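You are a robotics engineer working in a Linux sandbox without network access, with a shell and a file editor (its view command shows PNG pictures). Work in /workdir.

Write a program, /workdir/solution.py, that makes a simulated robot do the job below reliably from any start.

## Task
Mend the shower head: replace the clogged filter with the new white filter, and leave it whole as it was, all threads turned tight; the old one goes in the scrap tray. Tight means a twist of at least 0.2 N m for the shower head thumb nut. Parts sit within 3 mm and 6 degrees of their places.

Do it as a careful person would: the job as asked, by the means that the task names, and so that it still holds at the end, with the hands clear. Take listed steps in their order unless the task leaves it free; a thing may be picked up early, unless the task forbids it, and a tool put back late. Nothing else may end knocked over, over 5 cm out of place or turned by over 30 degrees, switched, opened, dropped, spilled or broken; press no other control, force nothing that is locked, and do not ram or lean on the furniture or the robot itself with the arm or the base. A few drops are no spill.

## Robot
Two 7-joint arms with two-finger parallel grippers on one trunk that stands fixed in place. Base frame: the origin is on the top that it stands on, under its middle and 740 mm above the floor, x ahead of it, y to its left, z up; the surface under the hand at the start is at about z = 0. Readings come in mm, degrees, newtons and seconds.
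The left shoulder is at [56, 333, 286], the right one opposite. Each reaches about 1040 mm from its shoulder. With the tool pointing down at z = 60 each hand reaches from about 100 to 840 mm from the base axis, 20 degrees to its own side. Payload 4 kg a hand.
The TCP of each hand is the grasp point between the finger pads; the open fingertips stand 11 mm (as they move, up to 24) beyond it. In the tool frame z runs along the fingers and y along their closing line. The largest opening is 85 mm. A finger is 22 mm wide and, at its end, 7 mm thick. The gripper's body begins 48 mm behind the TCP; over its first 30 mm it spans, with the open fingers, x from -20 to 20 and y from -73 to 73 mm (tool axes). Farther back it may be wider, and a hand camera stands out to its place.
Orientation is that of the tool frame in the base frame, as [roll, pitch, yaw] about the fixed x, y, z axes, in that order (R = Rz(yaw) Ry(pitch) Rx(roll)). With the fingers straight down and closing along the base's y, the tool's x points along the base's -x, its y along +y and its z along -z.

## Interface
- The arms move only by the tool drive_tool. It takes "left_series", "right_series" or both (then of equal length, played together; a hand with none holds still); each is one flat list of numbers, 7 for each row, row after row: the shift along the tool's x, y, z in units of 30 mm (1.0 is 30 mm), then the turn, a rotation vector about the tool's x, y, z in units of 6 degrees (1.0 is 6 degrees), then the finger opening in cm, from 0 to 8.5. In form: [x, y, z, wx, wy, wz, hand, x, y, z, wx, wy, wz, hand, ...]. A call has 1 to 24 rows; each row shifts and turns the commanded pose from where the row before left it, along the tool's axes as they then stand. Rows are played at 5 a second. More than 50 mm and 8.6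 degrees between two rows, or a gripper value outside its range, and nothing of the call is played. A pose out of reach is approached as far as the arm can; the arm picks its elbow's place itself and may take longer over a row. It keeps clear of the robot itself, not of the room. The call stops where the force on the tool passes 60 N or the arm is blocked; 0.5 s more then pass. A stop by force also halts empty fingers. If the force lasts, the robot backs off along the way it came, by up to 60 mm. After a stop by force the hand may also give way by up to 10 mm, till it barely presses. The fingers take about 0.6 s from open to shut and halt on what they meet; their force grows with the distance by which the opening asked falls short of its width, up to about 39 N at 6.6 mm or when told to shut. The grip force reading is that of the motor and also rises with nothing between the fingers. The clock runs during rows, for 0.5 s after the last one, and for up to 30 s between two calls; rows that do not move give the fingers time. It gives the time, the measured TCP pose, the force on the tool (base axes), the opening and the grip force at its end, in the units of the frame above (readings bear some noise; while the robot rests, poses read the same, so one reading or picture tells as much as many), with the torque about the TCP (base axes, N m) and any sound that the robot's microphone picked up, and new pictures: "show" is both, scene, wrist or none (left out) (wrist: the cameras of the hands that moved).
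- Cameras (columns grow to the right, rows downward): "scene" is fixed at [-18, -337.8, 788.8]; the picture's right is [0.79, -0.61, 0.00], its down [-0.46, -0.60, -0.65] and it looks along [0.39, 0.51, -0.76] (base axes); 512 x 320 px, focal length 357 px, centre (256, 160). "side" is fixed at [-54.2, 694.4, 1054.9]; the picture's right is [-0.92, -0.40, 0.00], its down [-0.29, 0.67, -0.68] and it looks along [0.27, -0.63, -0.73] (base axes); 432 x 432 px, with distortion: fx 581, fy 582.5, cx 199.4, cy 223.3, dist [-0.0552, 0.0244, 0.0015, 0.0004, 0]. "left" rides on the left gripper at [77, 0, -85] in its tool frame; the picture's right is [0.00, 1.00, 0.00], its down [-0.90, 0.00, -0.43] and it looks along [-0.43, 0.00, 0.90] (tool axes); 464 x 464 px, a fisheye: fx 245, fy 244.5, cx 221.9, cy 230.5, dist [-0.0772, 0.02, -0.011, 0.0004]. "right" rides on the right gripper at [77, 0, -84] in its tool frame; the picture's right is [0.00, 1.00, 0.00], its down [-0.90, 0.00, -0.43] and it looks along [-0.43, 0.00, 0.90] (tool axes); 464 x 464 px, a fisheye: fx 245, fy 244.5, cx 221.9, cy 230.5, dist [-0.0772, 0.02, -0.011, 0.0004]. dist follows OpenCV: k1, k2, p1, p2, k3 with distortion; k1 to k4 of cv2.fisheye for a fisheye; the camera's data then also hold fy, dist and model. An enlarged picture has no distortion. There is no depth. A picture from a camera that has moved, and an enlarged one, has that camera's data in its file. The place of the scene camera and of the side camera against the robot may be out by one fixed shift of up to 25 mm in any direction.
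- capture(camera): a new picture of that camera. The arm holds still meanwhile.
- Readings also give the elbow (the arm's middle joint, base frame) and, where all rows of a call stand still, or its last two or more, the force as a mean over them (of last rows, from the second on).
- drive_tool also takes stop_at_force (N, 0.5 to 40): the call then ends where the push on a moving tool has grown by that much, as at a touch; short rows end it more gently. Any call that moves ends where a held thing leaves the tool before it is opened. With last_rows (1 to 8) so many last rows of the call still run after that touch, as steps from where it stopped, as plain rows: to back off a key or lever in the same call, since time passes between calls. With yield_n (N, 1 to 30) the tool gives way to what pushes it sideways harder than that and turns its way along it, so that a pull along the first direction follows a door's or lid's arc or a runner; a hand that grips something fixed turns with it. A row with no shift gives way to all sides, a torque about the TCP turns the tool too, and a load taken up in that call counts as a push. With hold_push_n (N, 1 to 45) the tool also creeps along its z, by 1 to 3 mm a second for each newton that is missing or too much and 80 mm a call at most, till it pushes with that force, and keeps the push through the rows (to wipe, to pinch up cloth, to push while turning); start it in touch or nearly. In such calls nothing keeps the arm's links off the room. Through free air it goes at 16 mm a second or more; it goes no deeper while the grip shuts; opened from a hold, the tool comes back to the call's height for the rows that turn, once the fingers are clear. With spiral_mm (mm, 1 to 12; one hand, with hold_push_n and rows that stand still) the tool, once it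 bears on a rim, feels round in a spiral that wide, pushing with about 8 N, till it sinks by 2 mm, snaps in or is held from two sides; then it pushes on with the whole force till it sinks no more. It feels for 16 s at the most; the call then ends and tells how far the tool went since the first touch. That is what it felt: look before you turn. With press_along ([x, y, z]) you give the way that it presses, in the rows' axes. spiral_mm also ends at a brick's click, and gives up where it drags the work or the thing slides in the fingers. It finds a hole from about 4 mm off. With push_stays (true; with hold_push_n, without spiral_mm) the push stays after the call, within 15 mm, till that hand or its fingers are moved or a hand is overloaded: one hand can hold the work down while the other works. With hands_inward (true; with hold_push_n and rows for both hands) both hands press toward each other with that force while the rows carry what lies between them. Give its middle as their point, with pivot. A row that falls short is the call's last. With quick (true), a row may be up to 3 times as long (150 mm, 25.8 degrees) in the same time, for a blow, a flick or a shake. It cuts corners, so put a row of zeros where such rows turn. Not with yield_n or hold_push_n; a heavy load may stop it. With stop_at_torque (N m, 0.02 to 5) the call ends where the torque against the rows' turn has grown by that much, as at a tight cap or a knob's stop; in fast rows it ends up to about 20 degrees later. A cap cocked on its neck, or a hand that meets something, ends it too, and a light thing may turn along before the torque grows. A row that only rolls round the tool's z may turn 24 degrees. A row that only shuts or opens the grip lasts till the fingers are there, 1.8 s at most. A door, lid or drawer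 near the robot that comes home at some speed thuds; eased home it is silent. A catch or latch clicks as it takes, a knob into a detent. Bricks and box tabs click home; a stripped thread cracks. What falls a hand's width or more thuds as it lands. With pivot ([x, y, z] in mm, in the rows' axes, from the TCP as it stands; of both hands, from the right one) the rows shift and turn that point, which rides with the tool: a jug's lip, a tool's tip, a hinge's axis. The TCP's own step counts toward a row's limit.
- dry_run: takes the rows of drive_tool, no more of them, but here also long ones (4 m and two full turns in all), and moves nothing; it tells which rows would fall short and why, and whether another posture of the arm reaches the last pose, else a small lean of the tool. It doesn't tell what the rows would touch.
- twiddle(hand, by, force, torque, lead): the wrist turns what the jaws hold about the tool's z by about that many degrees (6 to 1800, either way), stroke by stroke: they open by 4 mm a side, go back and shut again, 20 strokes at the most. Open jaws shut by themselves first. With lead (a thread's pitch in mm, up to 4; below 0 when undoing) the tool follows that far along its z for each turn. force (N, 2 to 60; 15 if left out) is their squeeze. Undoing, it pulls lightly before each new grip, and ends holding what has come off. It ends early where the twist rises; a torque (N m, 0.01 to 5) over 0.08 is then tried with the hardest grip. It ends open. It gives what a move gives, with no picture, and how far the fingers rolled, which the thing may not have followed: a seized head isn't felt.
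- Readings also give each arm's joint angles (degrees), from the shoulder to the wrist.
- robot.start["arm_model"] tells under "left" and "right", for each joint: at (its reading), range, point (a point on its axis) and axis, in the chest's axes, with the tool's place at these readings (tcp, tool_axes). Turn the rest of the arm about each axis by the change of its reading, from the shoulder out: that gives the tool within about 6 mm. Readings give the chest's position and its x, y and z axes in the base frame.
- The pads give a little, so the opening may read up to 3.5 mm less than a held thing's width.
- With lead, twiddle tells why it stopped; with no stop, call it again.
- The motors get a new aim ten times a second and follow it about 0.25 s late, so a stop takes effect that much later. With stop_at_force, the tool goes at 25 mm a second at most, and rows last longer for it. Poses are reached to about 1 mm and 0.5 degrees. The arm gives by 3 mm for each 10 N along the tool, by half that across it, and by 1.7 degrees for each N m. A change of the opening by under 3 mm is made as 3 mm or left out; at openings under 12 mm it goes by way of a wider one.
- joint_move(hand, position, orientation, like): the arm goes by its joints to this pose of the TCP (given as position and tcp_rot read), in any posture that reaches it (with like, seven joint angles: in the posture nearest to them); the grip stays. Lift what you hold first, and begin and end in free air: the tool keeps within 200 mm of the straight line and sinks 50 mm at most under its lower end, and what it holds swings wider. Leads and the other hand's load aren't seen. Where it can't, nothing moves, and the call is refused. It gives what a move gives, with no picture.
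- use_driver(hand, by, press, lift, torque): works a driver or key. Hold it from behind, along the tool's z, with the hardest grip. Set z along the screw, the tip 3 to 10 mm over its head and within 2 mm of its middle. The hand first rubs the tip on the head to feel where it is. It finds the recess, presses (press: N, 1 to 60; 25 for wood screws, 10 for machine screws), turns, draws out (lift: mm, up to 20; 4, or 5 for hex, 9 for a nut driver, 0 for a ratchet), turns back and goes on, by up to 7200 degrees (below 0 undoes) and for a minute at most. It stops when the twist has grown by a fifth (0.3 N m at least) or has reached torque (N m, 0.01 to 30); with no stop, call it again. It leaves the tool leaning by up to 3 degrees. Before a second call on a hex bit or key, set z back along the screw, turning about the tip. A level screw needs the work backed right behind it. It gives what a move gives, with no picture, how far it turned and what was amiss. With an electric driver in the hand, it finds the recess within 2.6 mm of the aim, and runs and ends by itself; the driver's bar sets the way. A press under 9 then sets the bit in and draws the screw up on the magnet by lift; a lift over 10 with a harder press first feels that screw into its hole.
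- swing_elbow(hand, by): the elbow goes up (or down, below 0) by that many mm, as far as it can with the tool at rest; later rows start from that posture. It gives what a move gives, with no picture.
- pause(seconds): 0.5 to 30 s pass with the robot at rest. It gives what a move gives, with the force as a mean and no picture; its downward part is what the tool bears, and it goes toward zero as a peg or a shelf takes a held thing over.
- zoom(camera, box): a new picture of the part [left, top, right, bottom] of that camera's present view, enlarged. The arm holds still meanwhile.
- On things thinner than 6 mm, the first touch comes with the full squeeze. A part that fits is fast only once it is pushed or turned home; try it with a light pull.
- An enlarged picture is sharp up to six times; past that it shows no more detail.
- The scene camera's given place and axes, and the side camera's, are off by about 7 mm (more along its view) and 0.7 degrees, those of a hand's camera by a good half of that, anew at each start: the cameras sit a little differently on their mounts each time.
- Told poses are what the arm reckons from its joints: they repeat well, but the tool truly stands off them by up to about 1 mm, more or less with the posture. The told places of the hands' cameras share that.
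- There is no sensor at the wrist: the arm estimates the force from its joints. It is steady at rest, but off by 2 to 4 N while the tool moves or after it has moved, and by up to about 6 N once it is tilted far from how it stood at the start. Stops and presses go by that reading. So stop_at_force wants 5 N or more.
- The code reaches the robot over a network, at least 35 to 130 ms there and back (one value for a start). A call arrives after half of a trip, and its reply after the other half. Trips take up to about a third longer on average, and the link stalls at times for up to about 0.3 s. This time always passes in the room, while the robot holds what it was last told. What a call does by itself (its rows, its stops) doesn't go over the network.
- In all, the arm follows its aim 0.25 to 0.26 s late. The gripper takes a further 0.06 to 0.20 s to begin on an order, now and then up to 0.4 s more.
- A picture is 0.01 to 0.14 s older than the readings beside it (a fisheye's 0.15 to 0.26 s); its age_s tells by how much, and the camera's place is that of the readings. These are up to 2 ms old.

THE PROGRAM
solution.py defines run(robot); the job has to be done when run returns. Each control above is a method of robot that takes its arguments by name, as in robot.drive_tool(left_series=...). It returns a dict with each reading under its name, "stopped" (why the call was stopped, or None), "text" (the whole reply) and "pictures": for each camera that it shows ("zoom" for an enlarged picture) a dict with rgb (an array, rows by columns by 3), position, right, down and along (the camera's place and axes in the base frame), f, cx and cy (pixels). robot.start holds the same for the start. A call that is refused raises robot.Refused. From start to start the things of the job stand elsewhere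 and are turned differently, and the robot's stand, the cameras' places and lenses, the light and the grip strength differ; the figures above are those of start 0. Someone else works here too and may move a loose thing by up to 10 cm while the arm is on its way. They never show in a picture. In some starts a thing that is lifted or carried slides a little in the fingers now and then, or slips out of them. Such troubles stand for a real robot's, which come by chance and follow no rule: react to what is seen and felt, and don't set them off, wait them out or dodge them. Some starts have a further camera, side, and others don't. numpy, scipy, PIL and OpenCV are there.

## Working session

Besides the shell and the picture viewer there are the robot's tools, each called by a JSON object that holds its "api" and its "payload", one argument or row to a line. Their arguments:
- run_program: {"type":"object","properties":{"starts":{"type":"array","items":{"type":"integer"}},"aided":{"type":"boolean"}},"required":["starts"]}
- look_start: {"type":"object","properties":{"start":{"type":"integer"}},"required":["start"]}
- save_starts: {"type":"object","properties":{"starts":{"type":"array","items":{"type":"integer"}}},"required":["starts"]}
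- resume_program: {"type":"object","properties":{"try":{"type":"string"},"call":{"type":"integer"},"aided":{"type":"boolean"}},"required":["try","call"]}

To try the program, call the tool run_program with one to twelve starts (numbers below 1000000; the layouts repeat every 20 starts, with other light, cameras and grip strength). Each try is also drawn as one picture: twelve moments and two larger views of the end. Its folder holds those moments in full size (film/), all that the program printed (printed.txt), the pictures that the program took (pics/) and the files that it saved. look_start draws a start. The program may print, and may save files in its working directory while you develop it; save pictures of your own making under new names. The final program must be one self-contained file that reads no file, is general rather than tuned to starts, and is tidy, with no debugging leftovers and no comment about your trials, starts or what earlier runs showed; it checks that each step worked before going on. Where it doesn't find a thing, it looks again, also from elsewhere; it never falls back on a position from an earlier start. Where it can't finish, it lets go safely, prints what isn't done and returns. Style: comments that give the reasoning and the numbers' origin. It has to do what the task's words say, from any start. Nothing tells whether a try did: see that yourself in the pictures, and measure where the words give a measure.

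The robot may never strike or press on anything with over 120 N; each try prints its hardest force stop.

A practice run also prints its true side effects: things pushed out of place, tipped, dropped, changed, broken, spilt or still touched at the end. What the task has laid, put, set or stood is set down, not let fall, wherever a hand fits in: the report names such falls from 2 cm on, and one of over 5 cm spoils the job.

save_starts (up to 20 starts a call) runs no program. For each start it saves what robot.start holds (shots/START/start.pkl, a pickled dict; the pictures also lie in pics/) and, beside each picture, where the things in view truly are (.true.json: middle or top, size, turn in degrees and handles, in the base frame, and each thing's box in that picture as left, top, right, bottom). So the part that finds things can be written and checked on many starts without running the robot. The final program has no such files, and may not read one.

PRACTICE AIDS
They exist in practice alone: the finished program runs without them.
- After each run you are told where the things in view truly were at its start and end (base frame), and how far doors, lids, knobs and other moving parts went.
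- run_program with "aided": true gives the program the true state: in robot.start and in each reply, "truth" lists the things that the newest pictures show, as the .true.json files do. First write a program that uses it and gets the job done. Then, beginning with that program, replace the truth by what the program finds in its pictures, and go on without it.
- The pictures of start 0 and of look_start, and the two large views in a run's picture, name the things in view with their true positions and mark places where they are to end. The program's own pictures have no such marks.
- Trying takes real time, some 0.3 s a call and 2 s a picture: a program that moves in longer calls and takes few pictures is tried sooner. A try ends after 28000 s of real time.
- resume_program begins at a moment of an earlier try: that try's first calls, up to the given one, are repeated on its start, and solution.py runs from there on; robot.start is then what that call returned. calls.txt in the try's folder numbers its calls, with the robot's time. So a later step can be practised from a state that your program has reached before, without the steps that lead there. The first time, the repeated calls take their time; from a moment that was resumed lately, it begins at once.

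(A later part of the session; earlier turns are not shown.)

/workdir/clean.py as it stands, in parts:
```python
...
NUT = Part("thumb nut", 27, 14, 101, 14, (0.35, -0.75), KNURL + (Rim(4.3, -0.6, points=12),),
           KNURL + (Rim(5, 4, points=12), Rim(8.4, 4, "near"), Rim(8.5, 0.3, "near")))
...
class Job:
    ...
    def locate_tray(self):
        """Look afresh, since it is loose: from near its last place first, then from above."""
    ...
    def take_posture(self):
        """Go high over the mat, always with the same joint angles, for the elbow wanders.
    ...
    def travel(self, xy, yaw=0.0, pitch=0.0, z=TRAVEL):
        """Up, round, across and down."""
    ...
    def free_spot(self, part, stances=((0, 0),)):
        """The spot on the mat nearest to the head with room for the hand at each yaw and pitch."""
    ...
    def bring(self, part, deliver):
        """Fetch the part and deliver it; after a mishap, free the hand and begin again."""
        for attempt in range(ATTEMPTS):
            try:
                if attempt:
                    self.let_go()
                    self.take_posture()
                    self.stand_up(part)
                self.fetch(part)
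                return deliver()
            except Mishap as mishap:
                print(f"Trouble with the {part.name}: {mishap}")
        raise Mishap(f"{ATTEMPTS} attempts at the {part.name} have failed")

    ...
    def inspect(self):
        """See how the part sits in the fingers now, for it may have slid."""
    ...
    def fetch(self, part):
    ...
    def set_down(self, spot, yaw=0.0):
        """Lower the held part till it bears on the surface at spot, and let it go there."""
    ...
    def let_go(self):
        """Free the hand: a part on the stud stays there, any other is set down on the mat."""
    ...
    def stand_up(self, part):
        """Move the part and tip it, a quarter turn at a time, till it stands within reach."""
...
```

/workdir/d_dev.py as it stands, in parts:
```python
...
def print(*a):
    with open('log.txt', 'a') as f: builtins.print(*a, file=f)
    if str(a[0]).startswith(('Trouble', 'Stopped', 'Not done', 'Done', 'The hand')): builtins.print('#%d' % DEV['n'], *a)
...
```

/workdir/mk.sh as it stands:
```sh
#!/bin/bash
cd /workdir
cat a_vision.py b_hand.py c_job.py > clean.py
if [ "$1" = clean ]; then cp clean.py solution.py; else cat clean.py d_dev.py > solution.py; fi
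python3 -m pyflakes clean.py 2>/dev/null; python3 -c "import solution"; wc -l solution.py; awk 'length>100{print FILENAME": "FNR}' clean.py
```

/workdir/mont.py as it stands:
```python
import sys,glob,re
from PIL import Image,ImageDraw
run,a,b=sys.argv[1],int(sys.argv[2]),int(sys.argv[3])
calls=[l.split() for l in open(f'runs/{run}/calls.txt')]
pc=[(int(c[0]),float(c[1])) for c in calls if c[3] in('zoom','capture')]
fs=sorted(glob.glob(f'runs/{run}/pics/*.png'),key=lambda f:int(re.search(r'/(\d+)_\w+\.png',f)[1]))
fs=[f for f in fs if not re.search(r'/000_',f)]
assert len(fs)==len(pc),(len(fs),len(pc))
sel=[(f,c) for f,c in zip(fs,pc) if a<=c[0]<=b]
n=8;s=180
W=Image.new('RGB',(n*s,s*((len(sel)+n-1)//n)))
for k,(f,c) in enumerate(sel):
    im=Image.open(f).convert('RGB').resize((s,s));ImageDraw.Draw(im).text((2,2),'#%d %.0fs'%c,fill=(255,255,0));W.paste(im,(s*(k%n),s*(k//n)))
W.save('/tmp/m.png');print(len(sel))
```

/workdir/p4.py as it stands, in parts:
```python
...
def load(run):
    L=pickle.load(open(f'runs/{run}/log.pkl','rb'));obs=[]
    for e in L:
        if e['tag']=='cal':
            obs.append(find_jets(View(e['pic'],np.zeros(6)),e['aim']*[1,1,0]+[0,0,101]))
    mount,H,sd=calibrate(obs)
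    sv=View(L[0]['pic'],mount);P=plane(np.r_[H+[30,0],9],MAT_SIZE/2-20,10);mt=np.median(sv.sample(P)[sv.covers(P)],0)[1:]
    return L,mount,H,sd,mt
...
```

View /tmp/m.png

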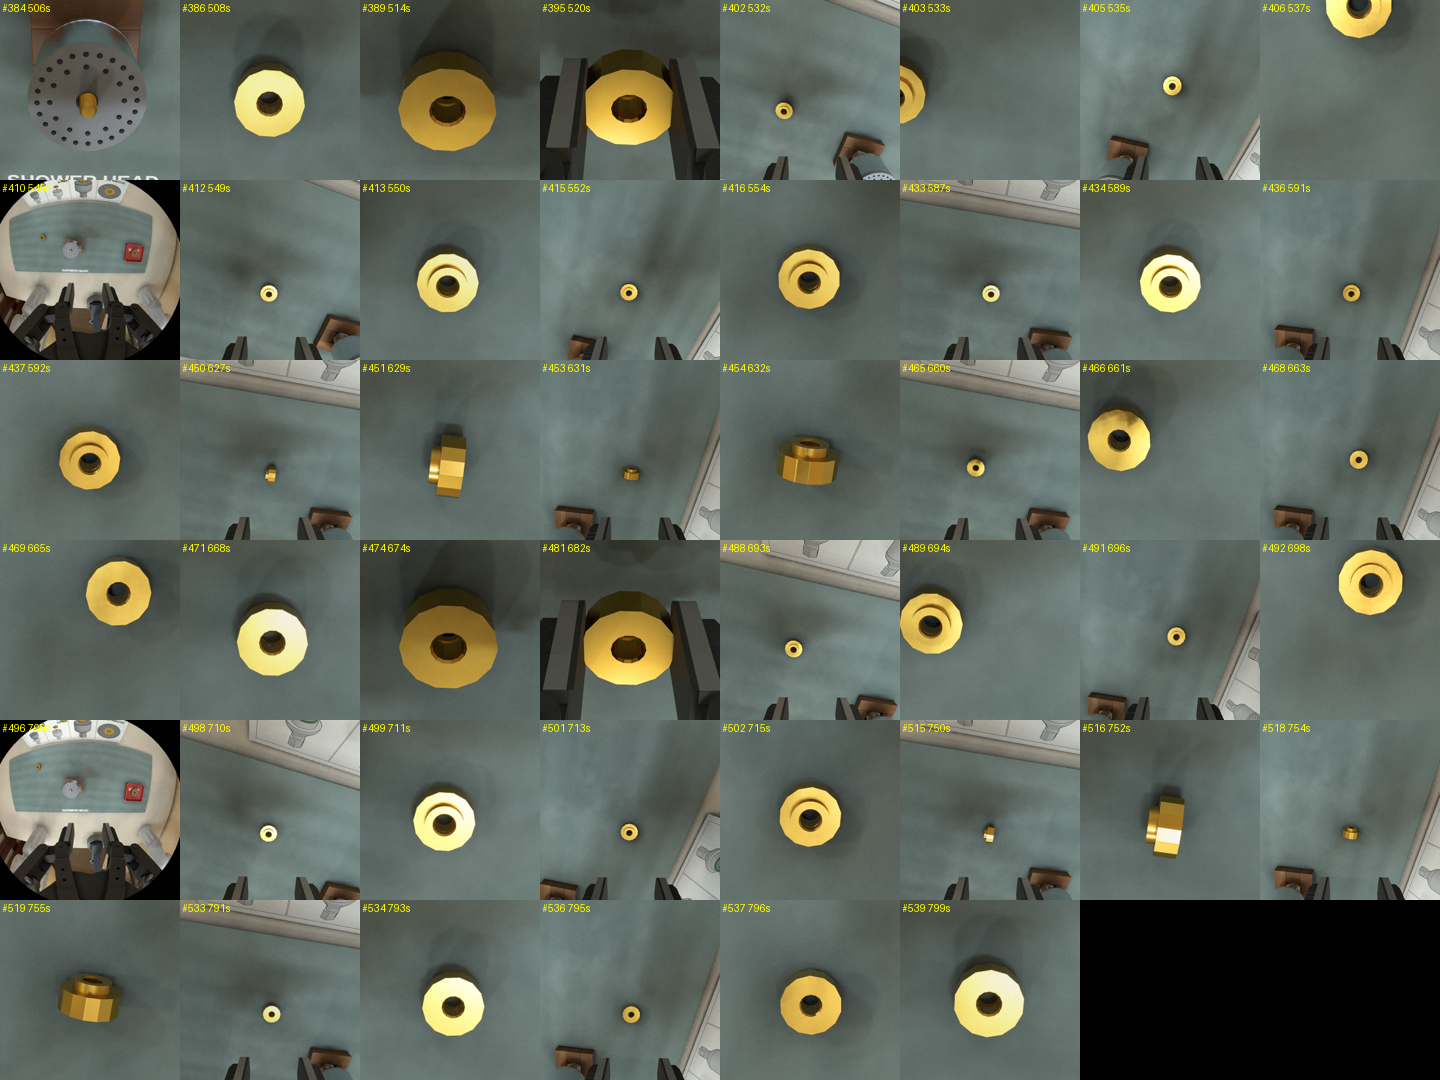

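```bash
cd /workdir && for b in 019 022 023 024 032 033; do echo "== $b"; for d in runs/${b}_*; do grep -h "Trouble" $d/printed.txt | sed "s/^/$(basename $d | sed 's/.*start//') /; s/Trouble with the //; s/; the commanded.*//; s/ (left hand)//; s/stopped in //; s/the held thing left the tool/LEFT/" ; done; done
```

```text
== 019
32 #208 white filter: it has been moved
36 #92 thumb nut: row 5: LEFT
36 #234 white filter: it has been moved
36 #479 thumb nut: the hand did not get there
37 #203 white filter: it has been moved
38 #139 swirl wheel: row 4: LEFT
38 #370 spray face: row 9: LEFT
39 #346 spray face: row 5: LEFT
42 #100 thumb nut: row 1: LEFT
42 #150 spray face: it has shifted in the fingers
42 #409 spray face: row 7: LEFT
43 #149 flow limiter: row 7: LEFT
43 #170 flow limiter: it has been moved
43 #204 flow limiter: the flow limiter is not to be seen
43 #238 flow limiter: the flow limiter is not to be seen
43 #272 flow limiter: the flow limiter is not to be seen
43 #306 flow limiter: the flow limiter is not to be seen
== 022
44 #83 thumb nut: row 2: the force on the tool changed by as much as was asked
44 #202 thumb nut: the thumb nut is not to be seen
44 #315 thumb nut: the thumb nut is not to be seen
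44 #428 thumb nut: the thumb nut is not to be seen
44 #547 thumb nut: the thumb nut is not to be seen
44 #666 thumb nut: the thumb nut is not to be seen
46 #372 thumb nut: row 10: LEFT
48 #331 spray face: the fingers did not close on it
50 #208 white filter: it has been moved
53 #89 thumb nut: row 12: LEFT
53 #330 swirl wheel: the fingers did not close on it
54 #89 thumb nut: row 10: LEFT
54 #282 flow limiter: row 14: LEFT
== 023
57 #230 white filter: it has been moved
58 #315 swirl wheel: it has been moved
60 #397 thumb nut: row 7: LEFT
63 #355 spray face: row 4: LEFT
64 #161 flow limiter: row 6: LEFT
64 #249 white filter: row 12: LEFT
65 #391 thumb nut: row 5: LEFT
== 024
1000 thumb nut: row 2: the force on the tool passed its limit at 60 N (the readings are from after the stop)
1002 spray face: row 3: LEFT
1002 thumb nut: row 7: LEFT
1003 spray face: row 4: LEFT
1005 thumb nut: it has shifted in the fingers
1007 swirl wheel: row 3: LEFT
1009 spray face: it has been moved
1010 thumb nut: row 12: LEFT
1011 spray face: row 10: LEFT
== 032
71 #104 thumb nut: row 3: LEFT
== 033
1014 swirl wheel: it has been moved
1016 thumb nut: it is not in the fingers
1017 spray face: it has been moved
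1018 white filter: it is not down on its seat
1020 thumb nut: row 5: LEFT
1021 thumb nut: row 5: LEFT
1021 thumb nut: row 11: LEFT
1022 thumb nut: row 5: LEFT
1022 thumb nut: row 4: LEFT
1022 thumb nut: row 5: LEFT
```

```bash
cd /workdir && grep -n "=====" runs/032_start67/log.txt | head -4; cat > body_lift.py <<'EOF'
def body(job):
    hand = job.hand
    job.locate_tray()
    for k in range(24):
        try:
            job.fetch(NUT); w = hand.width; h0 = job.hold.copy()
            job.travel(job.head + [-35, 0]); job.inspect(); h1 = job.hold.copy()
            job.set_down(job.free_spot(NUT))
            builtins.print(k, 'width', w, 'moved in the fingers', (h1 - h0).round(1))
        except Mishap as m:
            builtins.print(k, 'MISHAP', str(m)[:70])
            job.let_go(); job.take_posture(); job.stand_up(NUT)
EOF
C=$(grep "===== take off the spray face" runs/032_start67/log.txt | awk '{print $NF}'); echo $C; python3 mkres.py 032_start67 $C body_lift.py
```

```text
1:===== find the head, the tray and the white filter call 0
26:===== take off the thumb nut call 30
125:===== take off the spray face call 109
151:===== take off the swirl wheel call 130
109
1290 solution.py
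```

{"api": "resume_program", "payload": {
  "try": "032_start67",
  "call": 109,
  "aided": true
}}

```text
start 67: the program ran to its end; ended at 1008 s after 550 calls; force stops 0; side effects: none; picture: runs/034_start67/film.png
truly, at the start (base frame, mm): white filter middle [415.0, -55.0, 15.0], turned -5.0 degrees; spray face middle [330.0, 160.0, 81.0], turned -90.0 degrees; shower head thumb nut middle [330.0, 160.0, 108.0], turned -90.0 degrees; scrap tray top [310.0, -120.0, 13.0], turned -90.0 degrees; shower head leaflet middle [647.0, 213.0, 133.0], turned -90.0 degrees; shower head body middle [330.0, 160.0, 61.0], turned -90.0 degrees; shower head parts board middle [360.0, 160.0, 13.0], turned -90.0 degrees; scrap tray middle [310.0, -120.0, 20.0], turned -90.0 degrees
truly, at the end (base frame, mm): white filter middle [415.0, -55.0, 15.0], turned -5.0 degrees; spray face middle [330.0, 160.0, 81.0], turned -87.0 degrees; shower head thumb nut middle [391.0, 261.0, 16.0], turned 22.0 degrees; scrap tray top [310.0, -120.0, 13.0], turned -90.0 degrees; shower head body middle [330.0, 160.0, 61.0], turned -88.0 degrees; shower head parts board middle [360.0, 160.0, 13.0], turned -90.0 degrees; shower head leaflet middle [647.0, 213.0, 133.0], turned -90.0 degrees; scrap tray middle [310.0, -120.0, 20.0], turned -90.0 degrees
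0 width 24.7 moved in the fingers [ 0.2 -0.5 -0.2]
1 width 24.7 moved in the fingers [-0.1 -0.3  0.3]
2 width 24.7 moved in the fingers [ 0.4 -0.   0.6]
3 width 24.7 moved in the fingers [-0.1 -0.5  0.7]
4 width 24.7 moved in the fingers [-0.1  0.2  0.2]
5 width 24.7 moved in the fingers [-0.5  0.2  0.8]
6 width 24.7 moved in the fingers [ 0.  -0.4  0.1]
7 width 24.7 moved in the fingers [-0.2  0.   0.2]
8 width 24.7 moved in the fingers [0.  0.2 0.3]
9 width 24.7 moved in the fingers [-0.3  0.1  0.4]
10 width 24.7 moved in the fingers [-0.5 -0.2  0.3]
11 width 24.7 moved in the fingers [-0.1  0.3  0.6]
12 width 24.7 moved in the fingers [-0.3  0.1  0.6]
13 width 24.7 moved in the fingers [ 0.1 -0.1  0.2]
14 width 24.7 moved in the fingers [ 0.3 -0.5  0.2]
15 width 25.1 moved in the fingers [ 0.  -0.2  0.3]
16 width 24.7 moved in the fingers [-0.1 -0.1  0.1]
17 width 24.7 moved in the fingers [-0.2 -0.  -0.2]
18 width 24.7 moved in the fingers [-0.4 -0.1  0.7]
19 width 24.7 moved in the fingers [ 0.1 -0.   0.3]
20 width 24.7 moved in the fingers [-0.2  0.   1.1]
21 width 24.7 moved in the fingers [ 0.4 -0.2  0.6]
22 width 24.7 moved in the fingers [-0.   0.1  0.4]
23 width 24.7 moved in the fingers [ 0.2 -0.5 -0.1]
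```

```bash
cd /workdir && ./mk.sh clean && cmp solution.py final_v2.py && cmp solution.py runs/033_start1023/solution.py && echo "solution.py = the version run in 033"; grep -n joint_move runs/033_start1018/calls.txt | tr '\n' ';'; echo; grep -n joint_move runs/033_start1016/calls.txt | tr '\n' ';'; echo; python3 mont.py 033_start1018 222 345
```

```text
1222 solution.py
solution.py = the version run in 033
3:3 15.2 s joint_move;22:22 40.1 s joint_move;26:26 42.9 s joint_move;277:277 407.4 s joint_move;526:526 768.5 s joint_move;
3:3 10.3 s joint_move;22:22 36.6 s joint_move;26:26 39.8 s joint_move;82:82 151.3 s joint_move;471:471 720.5 s joint_move;
32
```

View /tmp/m.png

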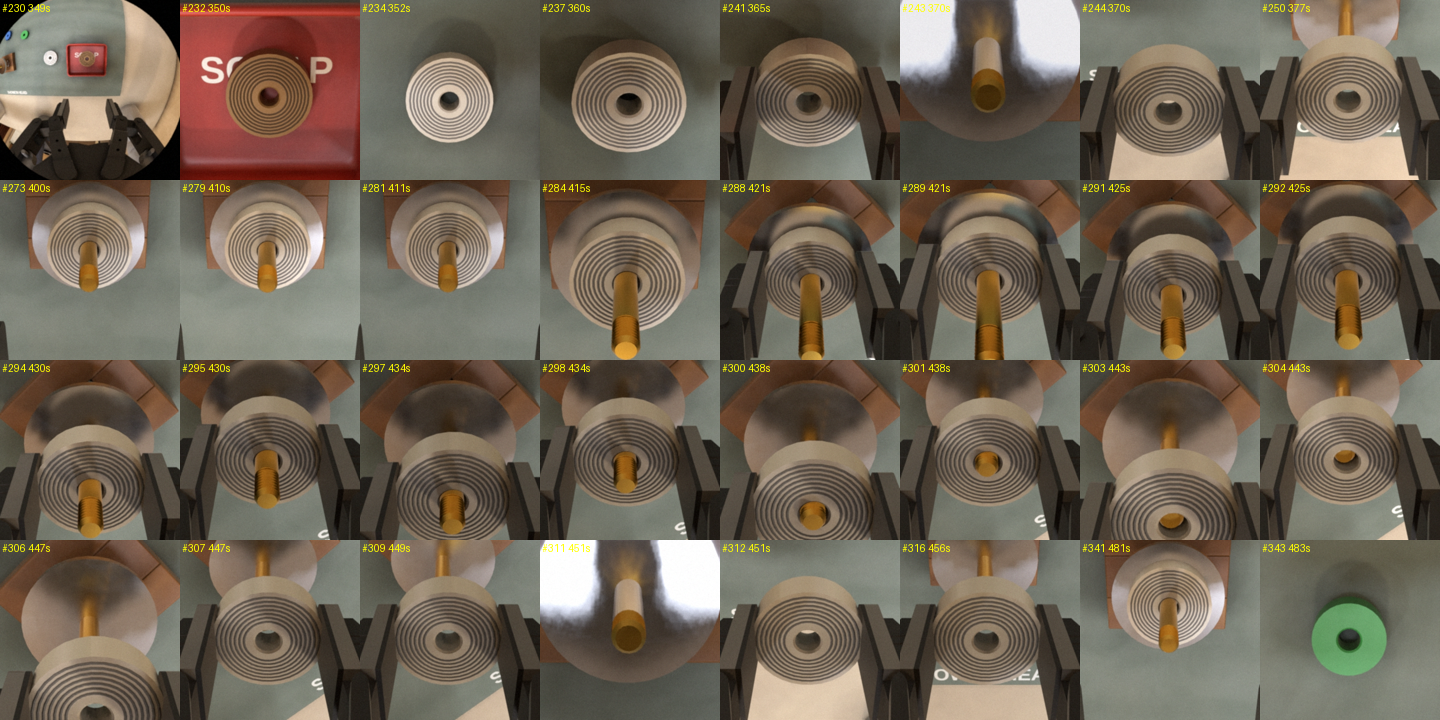

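```bash
cd /workdir && cat > stacks.py <<'EOF'
import sys,glob,re,json
import numpy as np
from PIL import Image,ImageDraw
runs=sorted(glob.glob(f'runs/{sys.argv[1]}_*'));s=140
W=Image.new('RGB',(12*s,6*s))
for r,run in enumerate(runs):
    calls=[l.split() for l in open(f'{run}/calls.txt')]
    pc=[int(c[0]) for c in calls if c[3] in('zoom','capture')]
    fs=[f for f in sorted(glob.glob(f'{run}/pics/*.png'),key=lambda f:int(re.search(r'/(\d+)_\w+\.png',f)[1])) if '/000_' not in f]
    last=json.load(open(fs[-3][:-3]+'json'))['position']   # the look at the seated nut
    sel=[k for k in range(1,len(fs)-3) if pc[k]>230 and pc[k]-pc[k-1]>=9 and 'zoom' in fs[k]
         and np.linalg.norm(np.subtract(json.load(open(fs[k][:-3]+'json'))['position'],last))<6][-4:]+[len(fs)-3,len(fs)-1]
    for j,k in enumerate(sel):
        im=Image.open(fs[k]).convert('RGB').resize((s,s));ImageDraw.Draw(im).text((2,2),f'{run[-4:]} #{pc[k]}',fill=(255,255,0));W.paste(im,(s*r,s*j))
W.save('/tmp/st.png')
EOF
python3 stacks.py 033; python3 mont.py 033_start1016 66 112
```

```text
15
```

View /tmp/st.png

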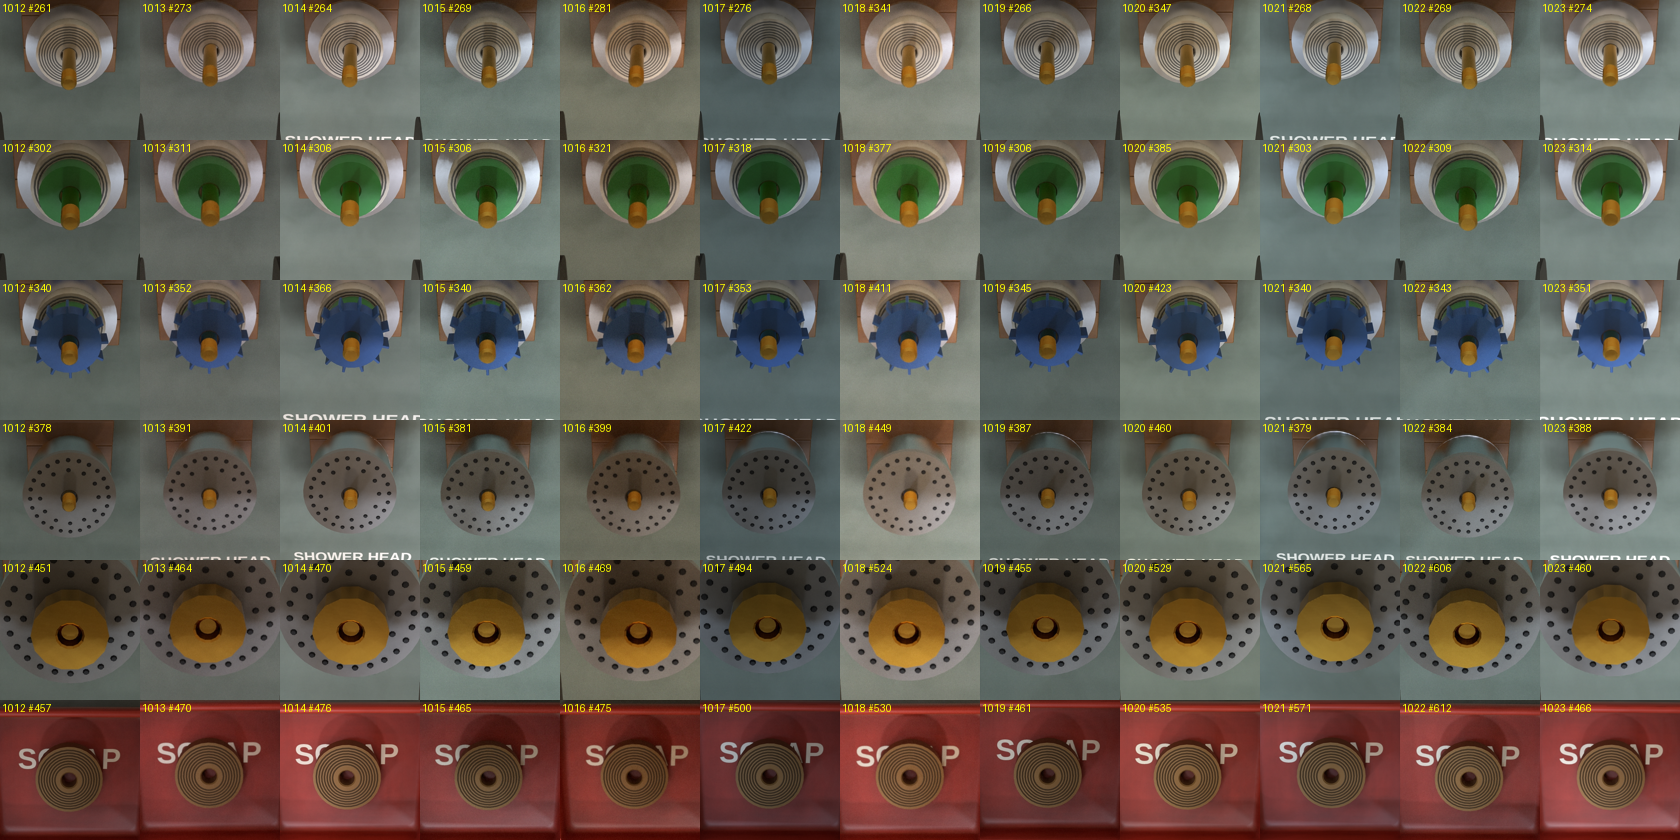

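View /tmp/m.png

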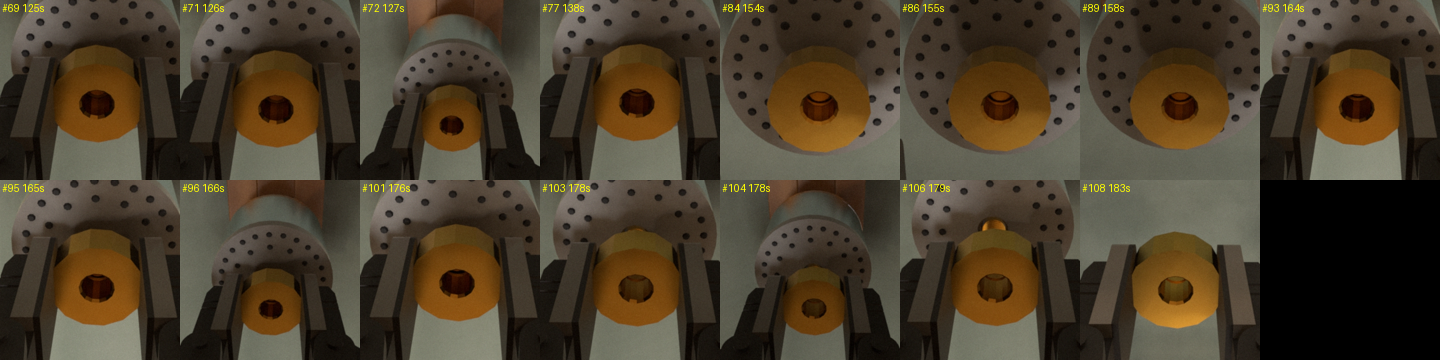

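{"api": "run_program", "payload": {
  "starts": [1024,1025,1026,1027,1028,1029,1030,1031],
  "aided": false
}}

```text
start 1024: the program ran to its end; ended at 730 s after 483 calls; force stops 0; side effects: none; picture: runs/035_start1024/film.png
truly, at the start (base frame, mm): white filter middle [468.0, -30.0, 15.0], turned 45.0 degrees; spray face middle [330.0, 160.0, 81.0], turned -90.0 degrees; shower head thumb nut middle [330.0, 160.0, 108.0], turned -90.0 degrees; scrap tray top [310.0, -120.0, 13.0], turned -90.0 degrees; shower head leaflet middle [644.0, 193.0, 133.0], turned -89.0 degrees; scrap tray middle [310.0, -120.0, 20.0], turned -90.0 degrees; shower head body middle [330.0, 160.0, 61.0], turned -90.0 degrees; shower head parts board middle [360.0, 160.0, 13.0], turned -90.0 degrees
truly, at the end (base frame, mm): white filter middle [330.0, 159.0, 67.0], turned 105.0 degrees; spray face middle [329.0, 160.0, 81.0], turned -91.0 degrees; shower head thumb nut middle [330.0, 160.0, 108.0], turned 3.0 degrees; clogged filter middle [316.0, -116.0, 19.0], turned -72.0 degrees; scrap tray top [310.0, -120.0, 13.0], turned -90.0 degrees; shower head body middle [330.0, 160.0, 61.0], turned -94.0 degrees; shower head parts board middle [360.0, 160.0, 13.0], turned -90.0 degrees; scrap tray middle [310.0, -120.0, 20.0], turned -90.0 degrees; shower head leaflet middle [644.0, 193.0, 133.0], turned -89.0 degrees
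Trouble with the flow limiter: it has been moved
Done: the white filter is in, the nut is tight and the clogged filter is in the tray.

start 1025: the program ran to its end; ended at 680 s after 462 calls; force stops 0; side effects: none; picture: runs/035_start1025/film.png
truly, at the start (base frame, mm): white filter middle [343.0, -36.0, 15.0], turned -126.0 degrees; spray face middle [280.0, 160.0, 81.0], turned -90.0 degrees; shower head thumb nut middle [280.0, 160.0, 108.0], turned -90.0 degrees; scrap tray top [260.0, -120.0, 13.0], turned -90.0 degrees; scrap tray middle [260.0, -120.0, 20.0], turned -90.0 degrees; shower head body middle [280.0, 160.0, 61.0], turned -90.0 degrees; shower head leaflet middle [589.0, 123.0, 133.0], turned -90.0 degrees; shower head parts board middle [310.0, 160.0, 13.0], turned -90.0 degrees
truly, at the end (base frame, mm): white filter middle [280.0, 159.0, 67.0], turned -126.0 degrees; spray face middle [280.0, 160.0, 81.0], turned -90.0 degrees; shower head thumb nut middle [280.0, 160.0, 108.0], turned 0.0 degrees; clogged filter middle [261.0, -120.0, 19.0], turned -88.0 degrees; scrap tray top [260.0, -120.0, 13.0], turned -90.0 degrees; shower head body middle [280.0, 160.0, 61.0], turned -93.0 degrees; shower head parts board middle [310.0, 160.0, 13.0], turned -90.0 degrees; scrap tray middle [260.0, -120.0, 20.0], turned -90.0 degrees; shower head leaflet middle [589.0, 123.0, 133.0], turned -90.0 degrees
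Done: the white filter is in, the nut is tight and the clogged filter is in the tray.

start 1026: the program ran to its end; ended at 782 s after 500 calls; force stops 0; side effects: none; picture: runs/035_start1026/film.png
truly, at the start (base frame, mm): white filter middle [329.0, -7.0, 15.0], turned -12.0 degrees; spray face middle [330.0, 160.0, 81.0], turned -90.0 degrees; shower head thumb nut middle [330.0, 160.0, 108.0], turned -90.0 degrees; scrap tray top [310.0, -120.0, 13.0], turned -90.0 degrees; scrap tray middle [310.0, -120.0, 20.0], turned -90.0 degrees; shower head body middle [330.0, 160.0, 61.0], turned -90.0 degrees; shower head parts board middle [360.0, 160.0, 13.0], turned -90.0 degrees; shower head leaflet middle [643.0, 146.0, 133.0], turned -90.0 degrees
truly, at the end (base frame, mm): spray face middle [330.0, 160.0, 81.0], turned -84.0 degrees; shower head thumb nut middle [330.0, 160.0, 108.0], turned 0.0 degrees; clogged filter middle [312.0, -120.0, 19.0], turned -88.0 degrees; scrap tray top [310.0, -120.0, 13.0], turned -90.0 degrees; shower head body middle [330.0, 160.0, 61.0], turned -93.0 degrees; shower head parts board middle [360.0, 160.0, 13.0], turned -90.0 degrees; scrap tray middle [310.0, -120.0, 20.0], turned -90.0 degrees; shower head leaflet middle [643.0, 146.0, 133.0], turned -90.0 degrees
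Trouble with the spray face: stopped in row 6 (left hand): the held thing left the tool; the commanded pose is now the measured one
Trouble with the spray face: stopped in row 4 (left hand): the held thing left the tool; the commanded pose is now the measured one
Done: the white filter is in, the nut is tight and the clogged filter is in the tray.

start 1027: the program ran to its end; ended at 740 s after 478 calls; force stops 0; side effects: none; picture: runs/035_start1027/film.png
truly, at the start (base frame, mm): white filter middle [415.0, -55.0, 15.0], turned -5.0 degrees; spray face middle [330.0, 160.0, 81.0], turned -90.0 degrees; shower head thumb nut middle [330.0, 160.0, 108.0], turned -90.0 degrees; scrap tray top [310.0, -120.0, 13.0], turned -90.0 degrees; shower head body middle [330.0, 160.0, 61.0], turned -90.0 degrees; scrap tray middle [310.0, -120.0, 20.0], turned -90.0 degrees; shower head parts board middle [360.0, 160.0, 13.0], turned -90.0 degrees; shower head leaflet middle [647.0, 213.0, 133.0], turned -90.0 degrees
truly, at the end (base frame, mm): white filter middle [329.0, 160.0, 67.0], turned -5.0 degrees; spray face middle [330.0, 160.0, 81.0], turned -88.0 degrees; shower head thumb nut middle [330.0, 160.0, 108.0], turned 1.0 degrees; clogged filter middle [311.0, -120.0, 19.0], turned -87.0 degrees; scrap tray top [310.0, -120.0, 13.0], turned -90.0 degrees; shower head body middle [330.0, 160.0, 61.0], turned -93.0 degrees; shower head parts board middle [360.0, 160.0, 13.0], turned -90.0 degrees; scrap tray middle [310.0, -120.0, 20.0], turned -90.0 degrees; shower head leaflet middle [647.0, 213.0, 133.0], turned -90.0 degrees
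Trouble with the flow limiter: it has been moved
Done: the white filter is in, the nut is tight and the clogged filter is in the tray.

start 1028: the program ran to its end; ended at 685 s after 459 calls; force stops 0; side effects: none; picture: runs/035_start1028/film.png
truly, at the start (base frame, mm): white filter middle [421.0, -9.0, 15.0], turned 148.0 degrees; spray face middle [330.0, 160.0, 81.0], turned -90.0 degrees; shower head thumb nut middle [330.0, 160.0, 108.0], turned -90.0 degrees; scrap tray top [310.0, -120.0, 13.0], turned -90.0 degrees; shower head body middle [330.0, 160.0, 61.0], turned -90.0 degrees; scrap tray middle [310.0, -120.0, 20.0], turned -90.0 degrees; shower head parts board middle [360.0, 160.0, 13.0], turned -90.0 degrees; shower head leaflet middle [637.0, 160.0, 133.0], turned -90.0 degrees
truly, at the end (base frame, mm): white filter middle [331.0, 160.0, 67.0], turned 147.0 degrees; spray face middle [330.0, 161.0, 81.0], turned -86.0 degrees; shower head thumb nut middle [330.0, 160.0, 108.0], turned -3.0 degrees; clogged filter middle [310.0, -120.0, 19.0], turned -76.0 degrees; scrap tray top [310.0, -120.0, 13.0], turned -90.0 degrees; shower head body middle [330.0, 160.0, 61.0], turned -93.0 degrees; shower head parts board middle [360.0, 160.0, 13.0], turned -90.0 degrees; scrap tray middle [310.0, -120.0, 20.0], turned -90.0 degrees; shower head leaflet middle [637.0, 160.0, 133.0], turned -90.0 degrees
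Done: the white filter is in, the nut is tight and the clogged filter is in the tray.

start 1029: the program ran to its end; ended at 701 s after 476 calls; force stops 0; side effects: none; picture: runs/035_start1029/film.png
truly, at the start (base frame, mm): white filter middle [399.0, -68.0, 15.0], turned -29.0 degrees; spray face middle [280.0, 110.0, 81.0], turned -90.0 degrees; shower head thumb nut middle [280.0, 110.0, 108.0], turned -90.0 degrees; scrap tray top [260.0, -170.0, 13.0], turned -90.0 degrees; shower head body middle [280.0, 110.0, 61.0], turned -90.0 degrees; scrap tray middle [260.0, -170.0, 20.0], turned -90.0 degrees; shower head leaflet middle [593.0, 62.0, 133.0], turned -90.0 degrees; shower head parts board middle [310.0, 110.0, 13.0], turned -90.0 degrees
truly, at the end (base frame, mm): white filter middle [280.0, 110.0, 67.0], turned -31.0 degrees; spray face middle [280.0, 110.0, 81.0], turned -89.0 degrees; shower head thumb nut middle [280.0, 110.0, 108.0], turned 0.0 degrees; clogged filter middle [261.0, -169.0, 19.0], turned -89.0 degrees; scrap tray top [260.0, -170.0, 13.0], turned -90.0 degrees; shower head body middle [280.0, 110.0, 61.0], turned -93.0 degrees; shower head parts board middle [310.0, 110.0, 13.0], turned -90.0 degrees; scrap tray middle [260.0, -170.0, 20.0], turned -90.0 degrees; shower head leaflet middle [593.0, 62.0, 133.0], turned -90.0 degrees
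Done: the white filter is in, the nut is tight and the clogged filter is in the tray.

start 1030: the program ran to its end; ended at 679 s after 468 calls; force stops 0; side effects: none; picture: runs/035_start1030/film.png
truly, at the start (base frame, mm): white filter middle [450.0, 42.0, 15.0], turned -34.0 degrees; spray face middle [330.0, 210.0, 81.0], turned -90.0 degrees; shower head thumb nut middle [330.0, 210.0, 108.0], turned -90.0 degrees; scrap tray top [310.0, -70.0, 13.0], turned -90.0 degrees; scrap tray middle [310.0, -70.0, 20.0], turned -90.0 degrees; shower head body middle [330.0, 210.0, 61.0], turned -90.0 degrees; shower head parts board middle [360.0, 210.0, 13.0], turned -90.0 degrees; shower head leaflet middle [637.0, 210.0, 133.0], turned -90.0 degrees
truly, at the end (base frame, mm): white filter middle [330.0, 210.0, 67.0], turned -40.0 degrees; spray face middle [330.0, 209.0, 81.0], turned -90.0 degrees; shower head thumb nut middle [330.0, 209.0, 108.0], turned 2.0 degrees; clogged filter middle [311.0, -72.0, 19.0], turned -88.0 degrees; scrap tray top [310.0, -70.0, 13.0], turned -90.0 degrees; shower head body middle [330.0, 209.0, 61.0], turned -93.0 degrees; shower head parts board middle [360.0, 210.0, 13.0], turned -90.0 degrees; scrap tray middle [310.0, -70.0, 20.0], turned -90.0 degrees; shower head leaflet middle [637.0, 210.0, 133.0], turned -90.0 degrees
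Done: the white filter is in, the nut is tight and the clogged filter is in the tray.

start 1031: the program ran to its end; ended at 686 s after 484 calls; force stops 0; side effects: none; picture: runs/035_start1031/film.png
truly, at the start (base frame, mm): white filter middle [416.0, -36.0, 15.0], turned -64.0 degrees; spray face middle [330.0, 110.0, 81.0], turned -90.0 degrees; shower head thumb nut middle [330.0, 110.0, 108.0], turned -90.0 degrees; scrap tray top [310.0, -170.0, 13.0], turned -90.0 degrees; scrap tray middle [310.0, -170.0, 20.0], turned -90.0 degrees; shower head body middle [330.0, 110.0, 61.0], turned -90.0 degrees; shower head leaflet middle [637.0, 110.0, 133.0], turned -90.0 degrees; shower head parts board middle [360.0, 110.0, 13.0], turned -90.0 degrees
truly, at the end (base frame, mm): white filter middle [330.0, 110.0, 67.0], turned -66.0 degrees; spray face middle [330.0, 110.0, 81.0], turned -89.0 degrees; shower head thumb nut middle [330.0, 110.0, 108.0], turned -9.0 degrees; clogged filter middle [311.0, -169.0, 19.0], turned -87.0 degrees; scrap tray top [310.0, -170.0, 13.0], turned -90.0 degrees; shower head body middle [330.0, 110.0, 61.0], turned -94.0 degrees; shower head parts board middle [360.0, 110.0, 13.0], turned -90.0 degrees; scrap tray middle [310.0, -170.0, 20.0], turned -90.0 degrees; shower head leaflet middle [637.0, 110.0, 133.0], turned -90.0 degrees
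Done: the white filter is in, the nut is tight and the clogged filter is in the tray.
```

```bash
cd /workdir && python3 stacks.py 035 && python3 -c "
from PIL import Image
Image.open('/tmp/st.png').crop((0,0,1120,840)).save('/tmp/st.png')" && cmp solution.py runs/035_start1031/solution.py && cmp solution.py runs/033_start1012/solution.py && echo "solution.py is the tried version" && python3 -m pyflakes solution.py; grep -n -i "open(\|truth\|pickle\|debug\|start [0-9]" solution.py; cat runs/033_*/printed.txt runs/035_*/printed.txt | cut -c1-100 | sed 's/stopped in row.*held thing.*/LEFT/' | sort | uniq -c
```

```text
solution.py is the tried version
     20 Done: the white filter is in, the nut is tight and the clogged filter is in the tray.
      2 Trouble with the flow limiter: it has been moved
      2 Trouble with the spray face: LEFT
      1 Trouble with the spray face: it has been moved
      1 Trouble with the swirl wheel: it has been moved
      6 Trouble with the thumb nut: LEFT
      1 Trouble with the thumb nut: it is not in the fingers
      1 Trouble with the white filter: it is not down on its seat
python3.13: No module named pyflakes
```

View /tmp/st.png

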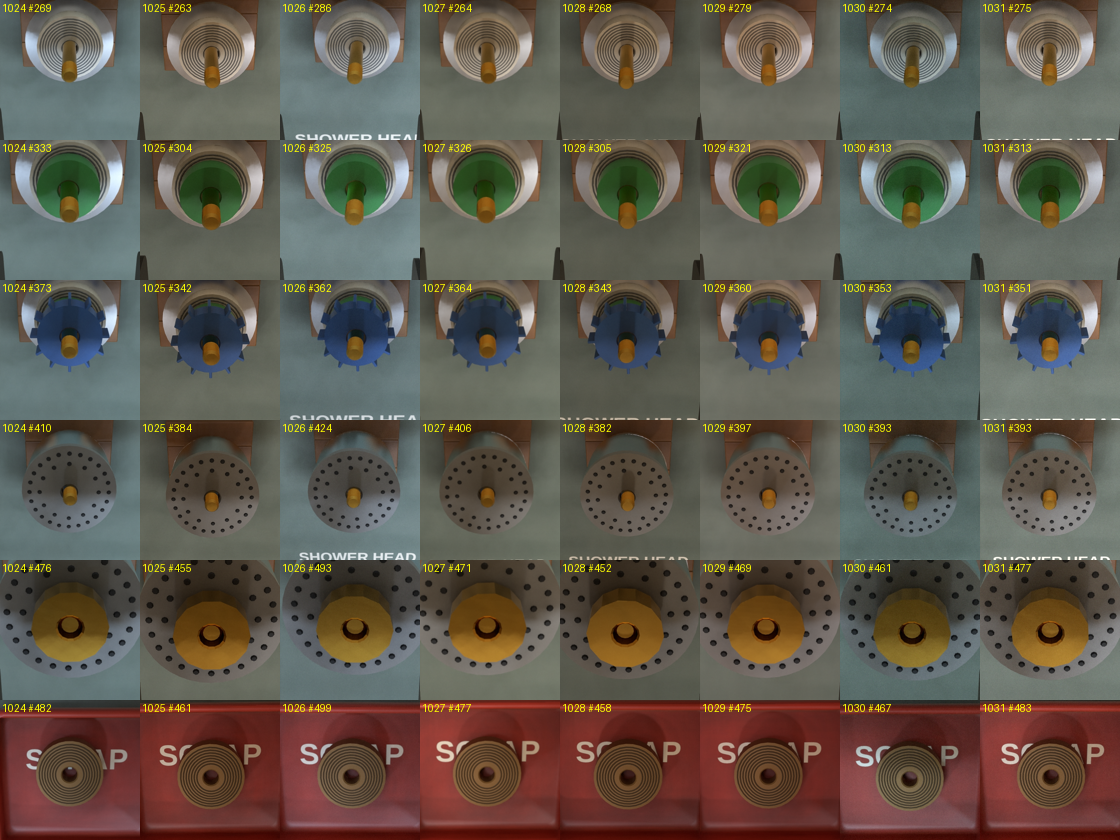

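View /workdir/runs/035_start1026/film.png

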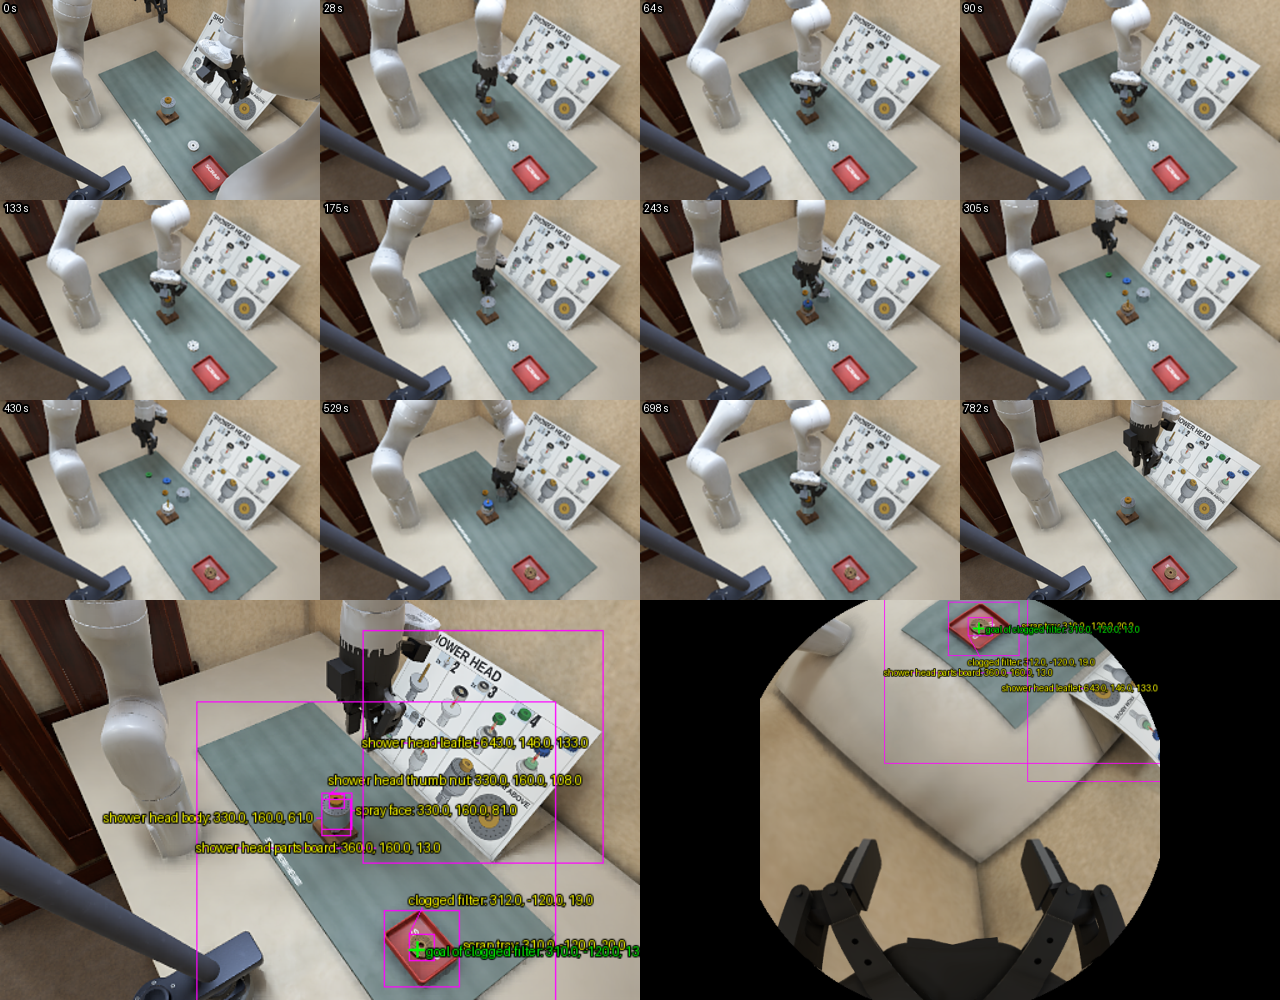

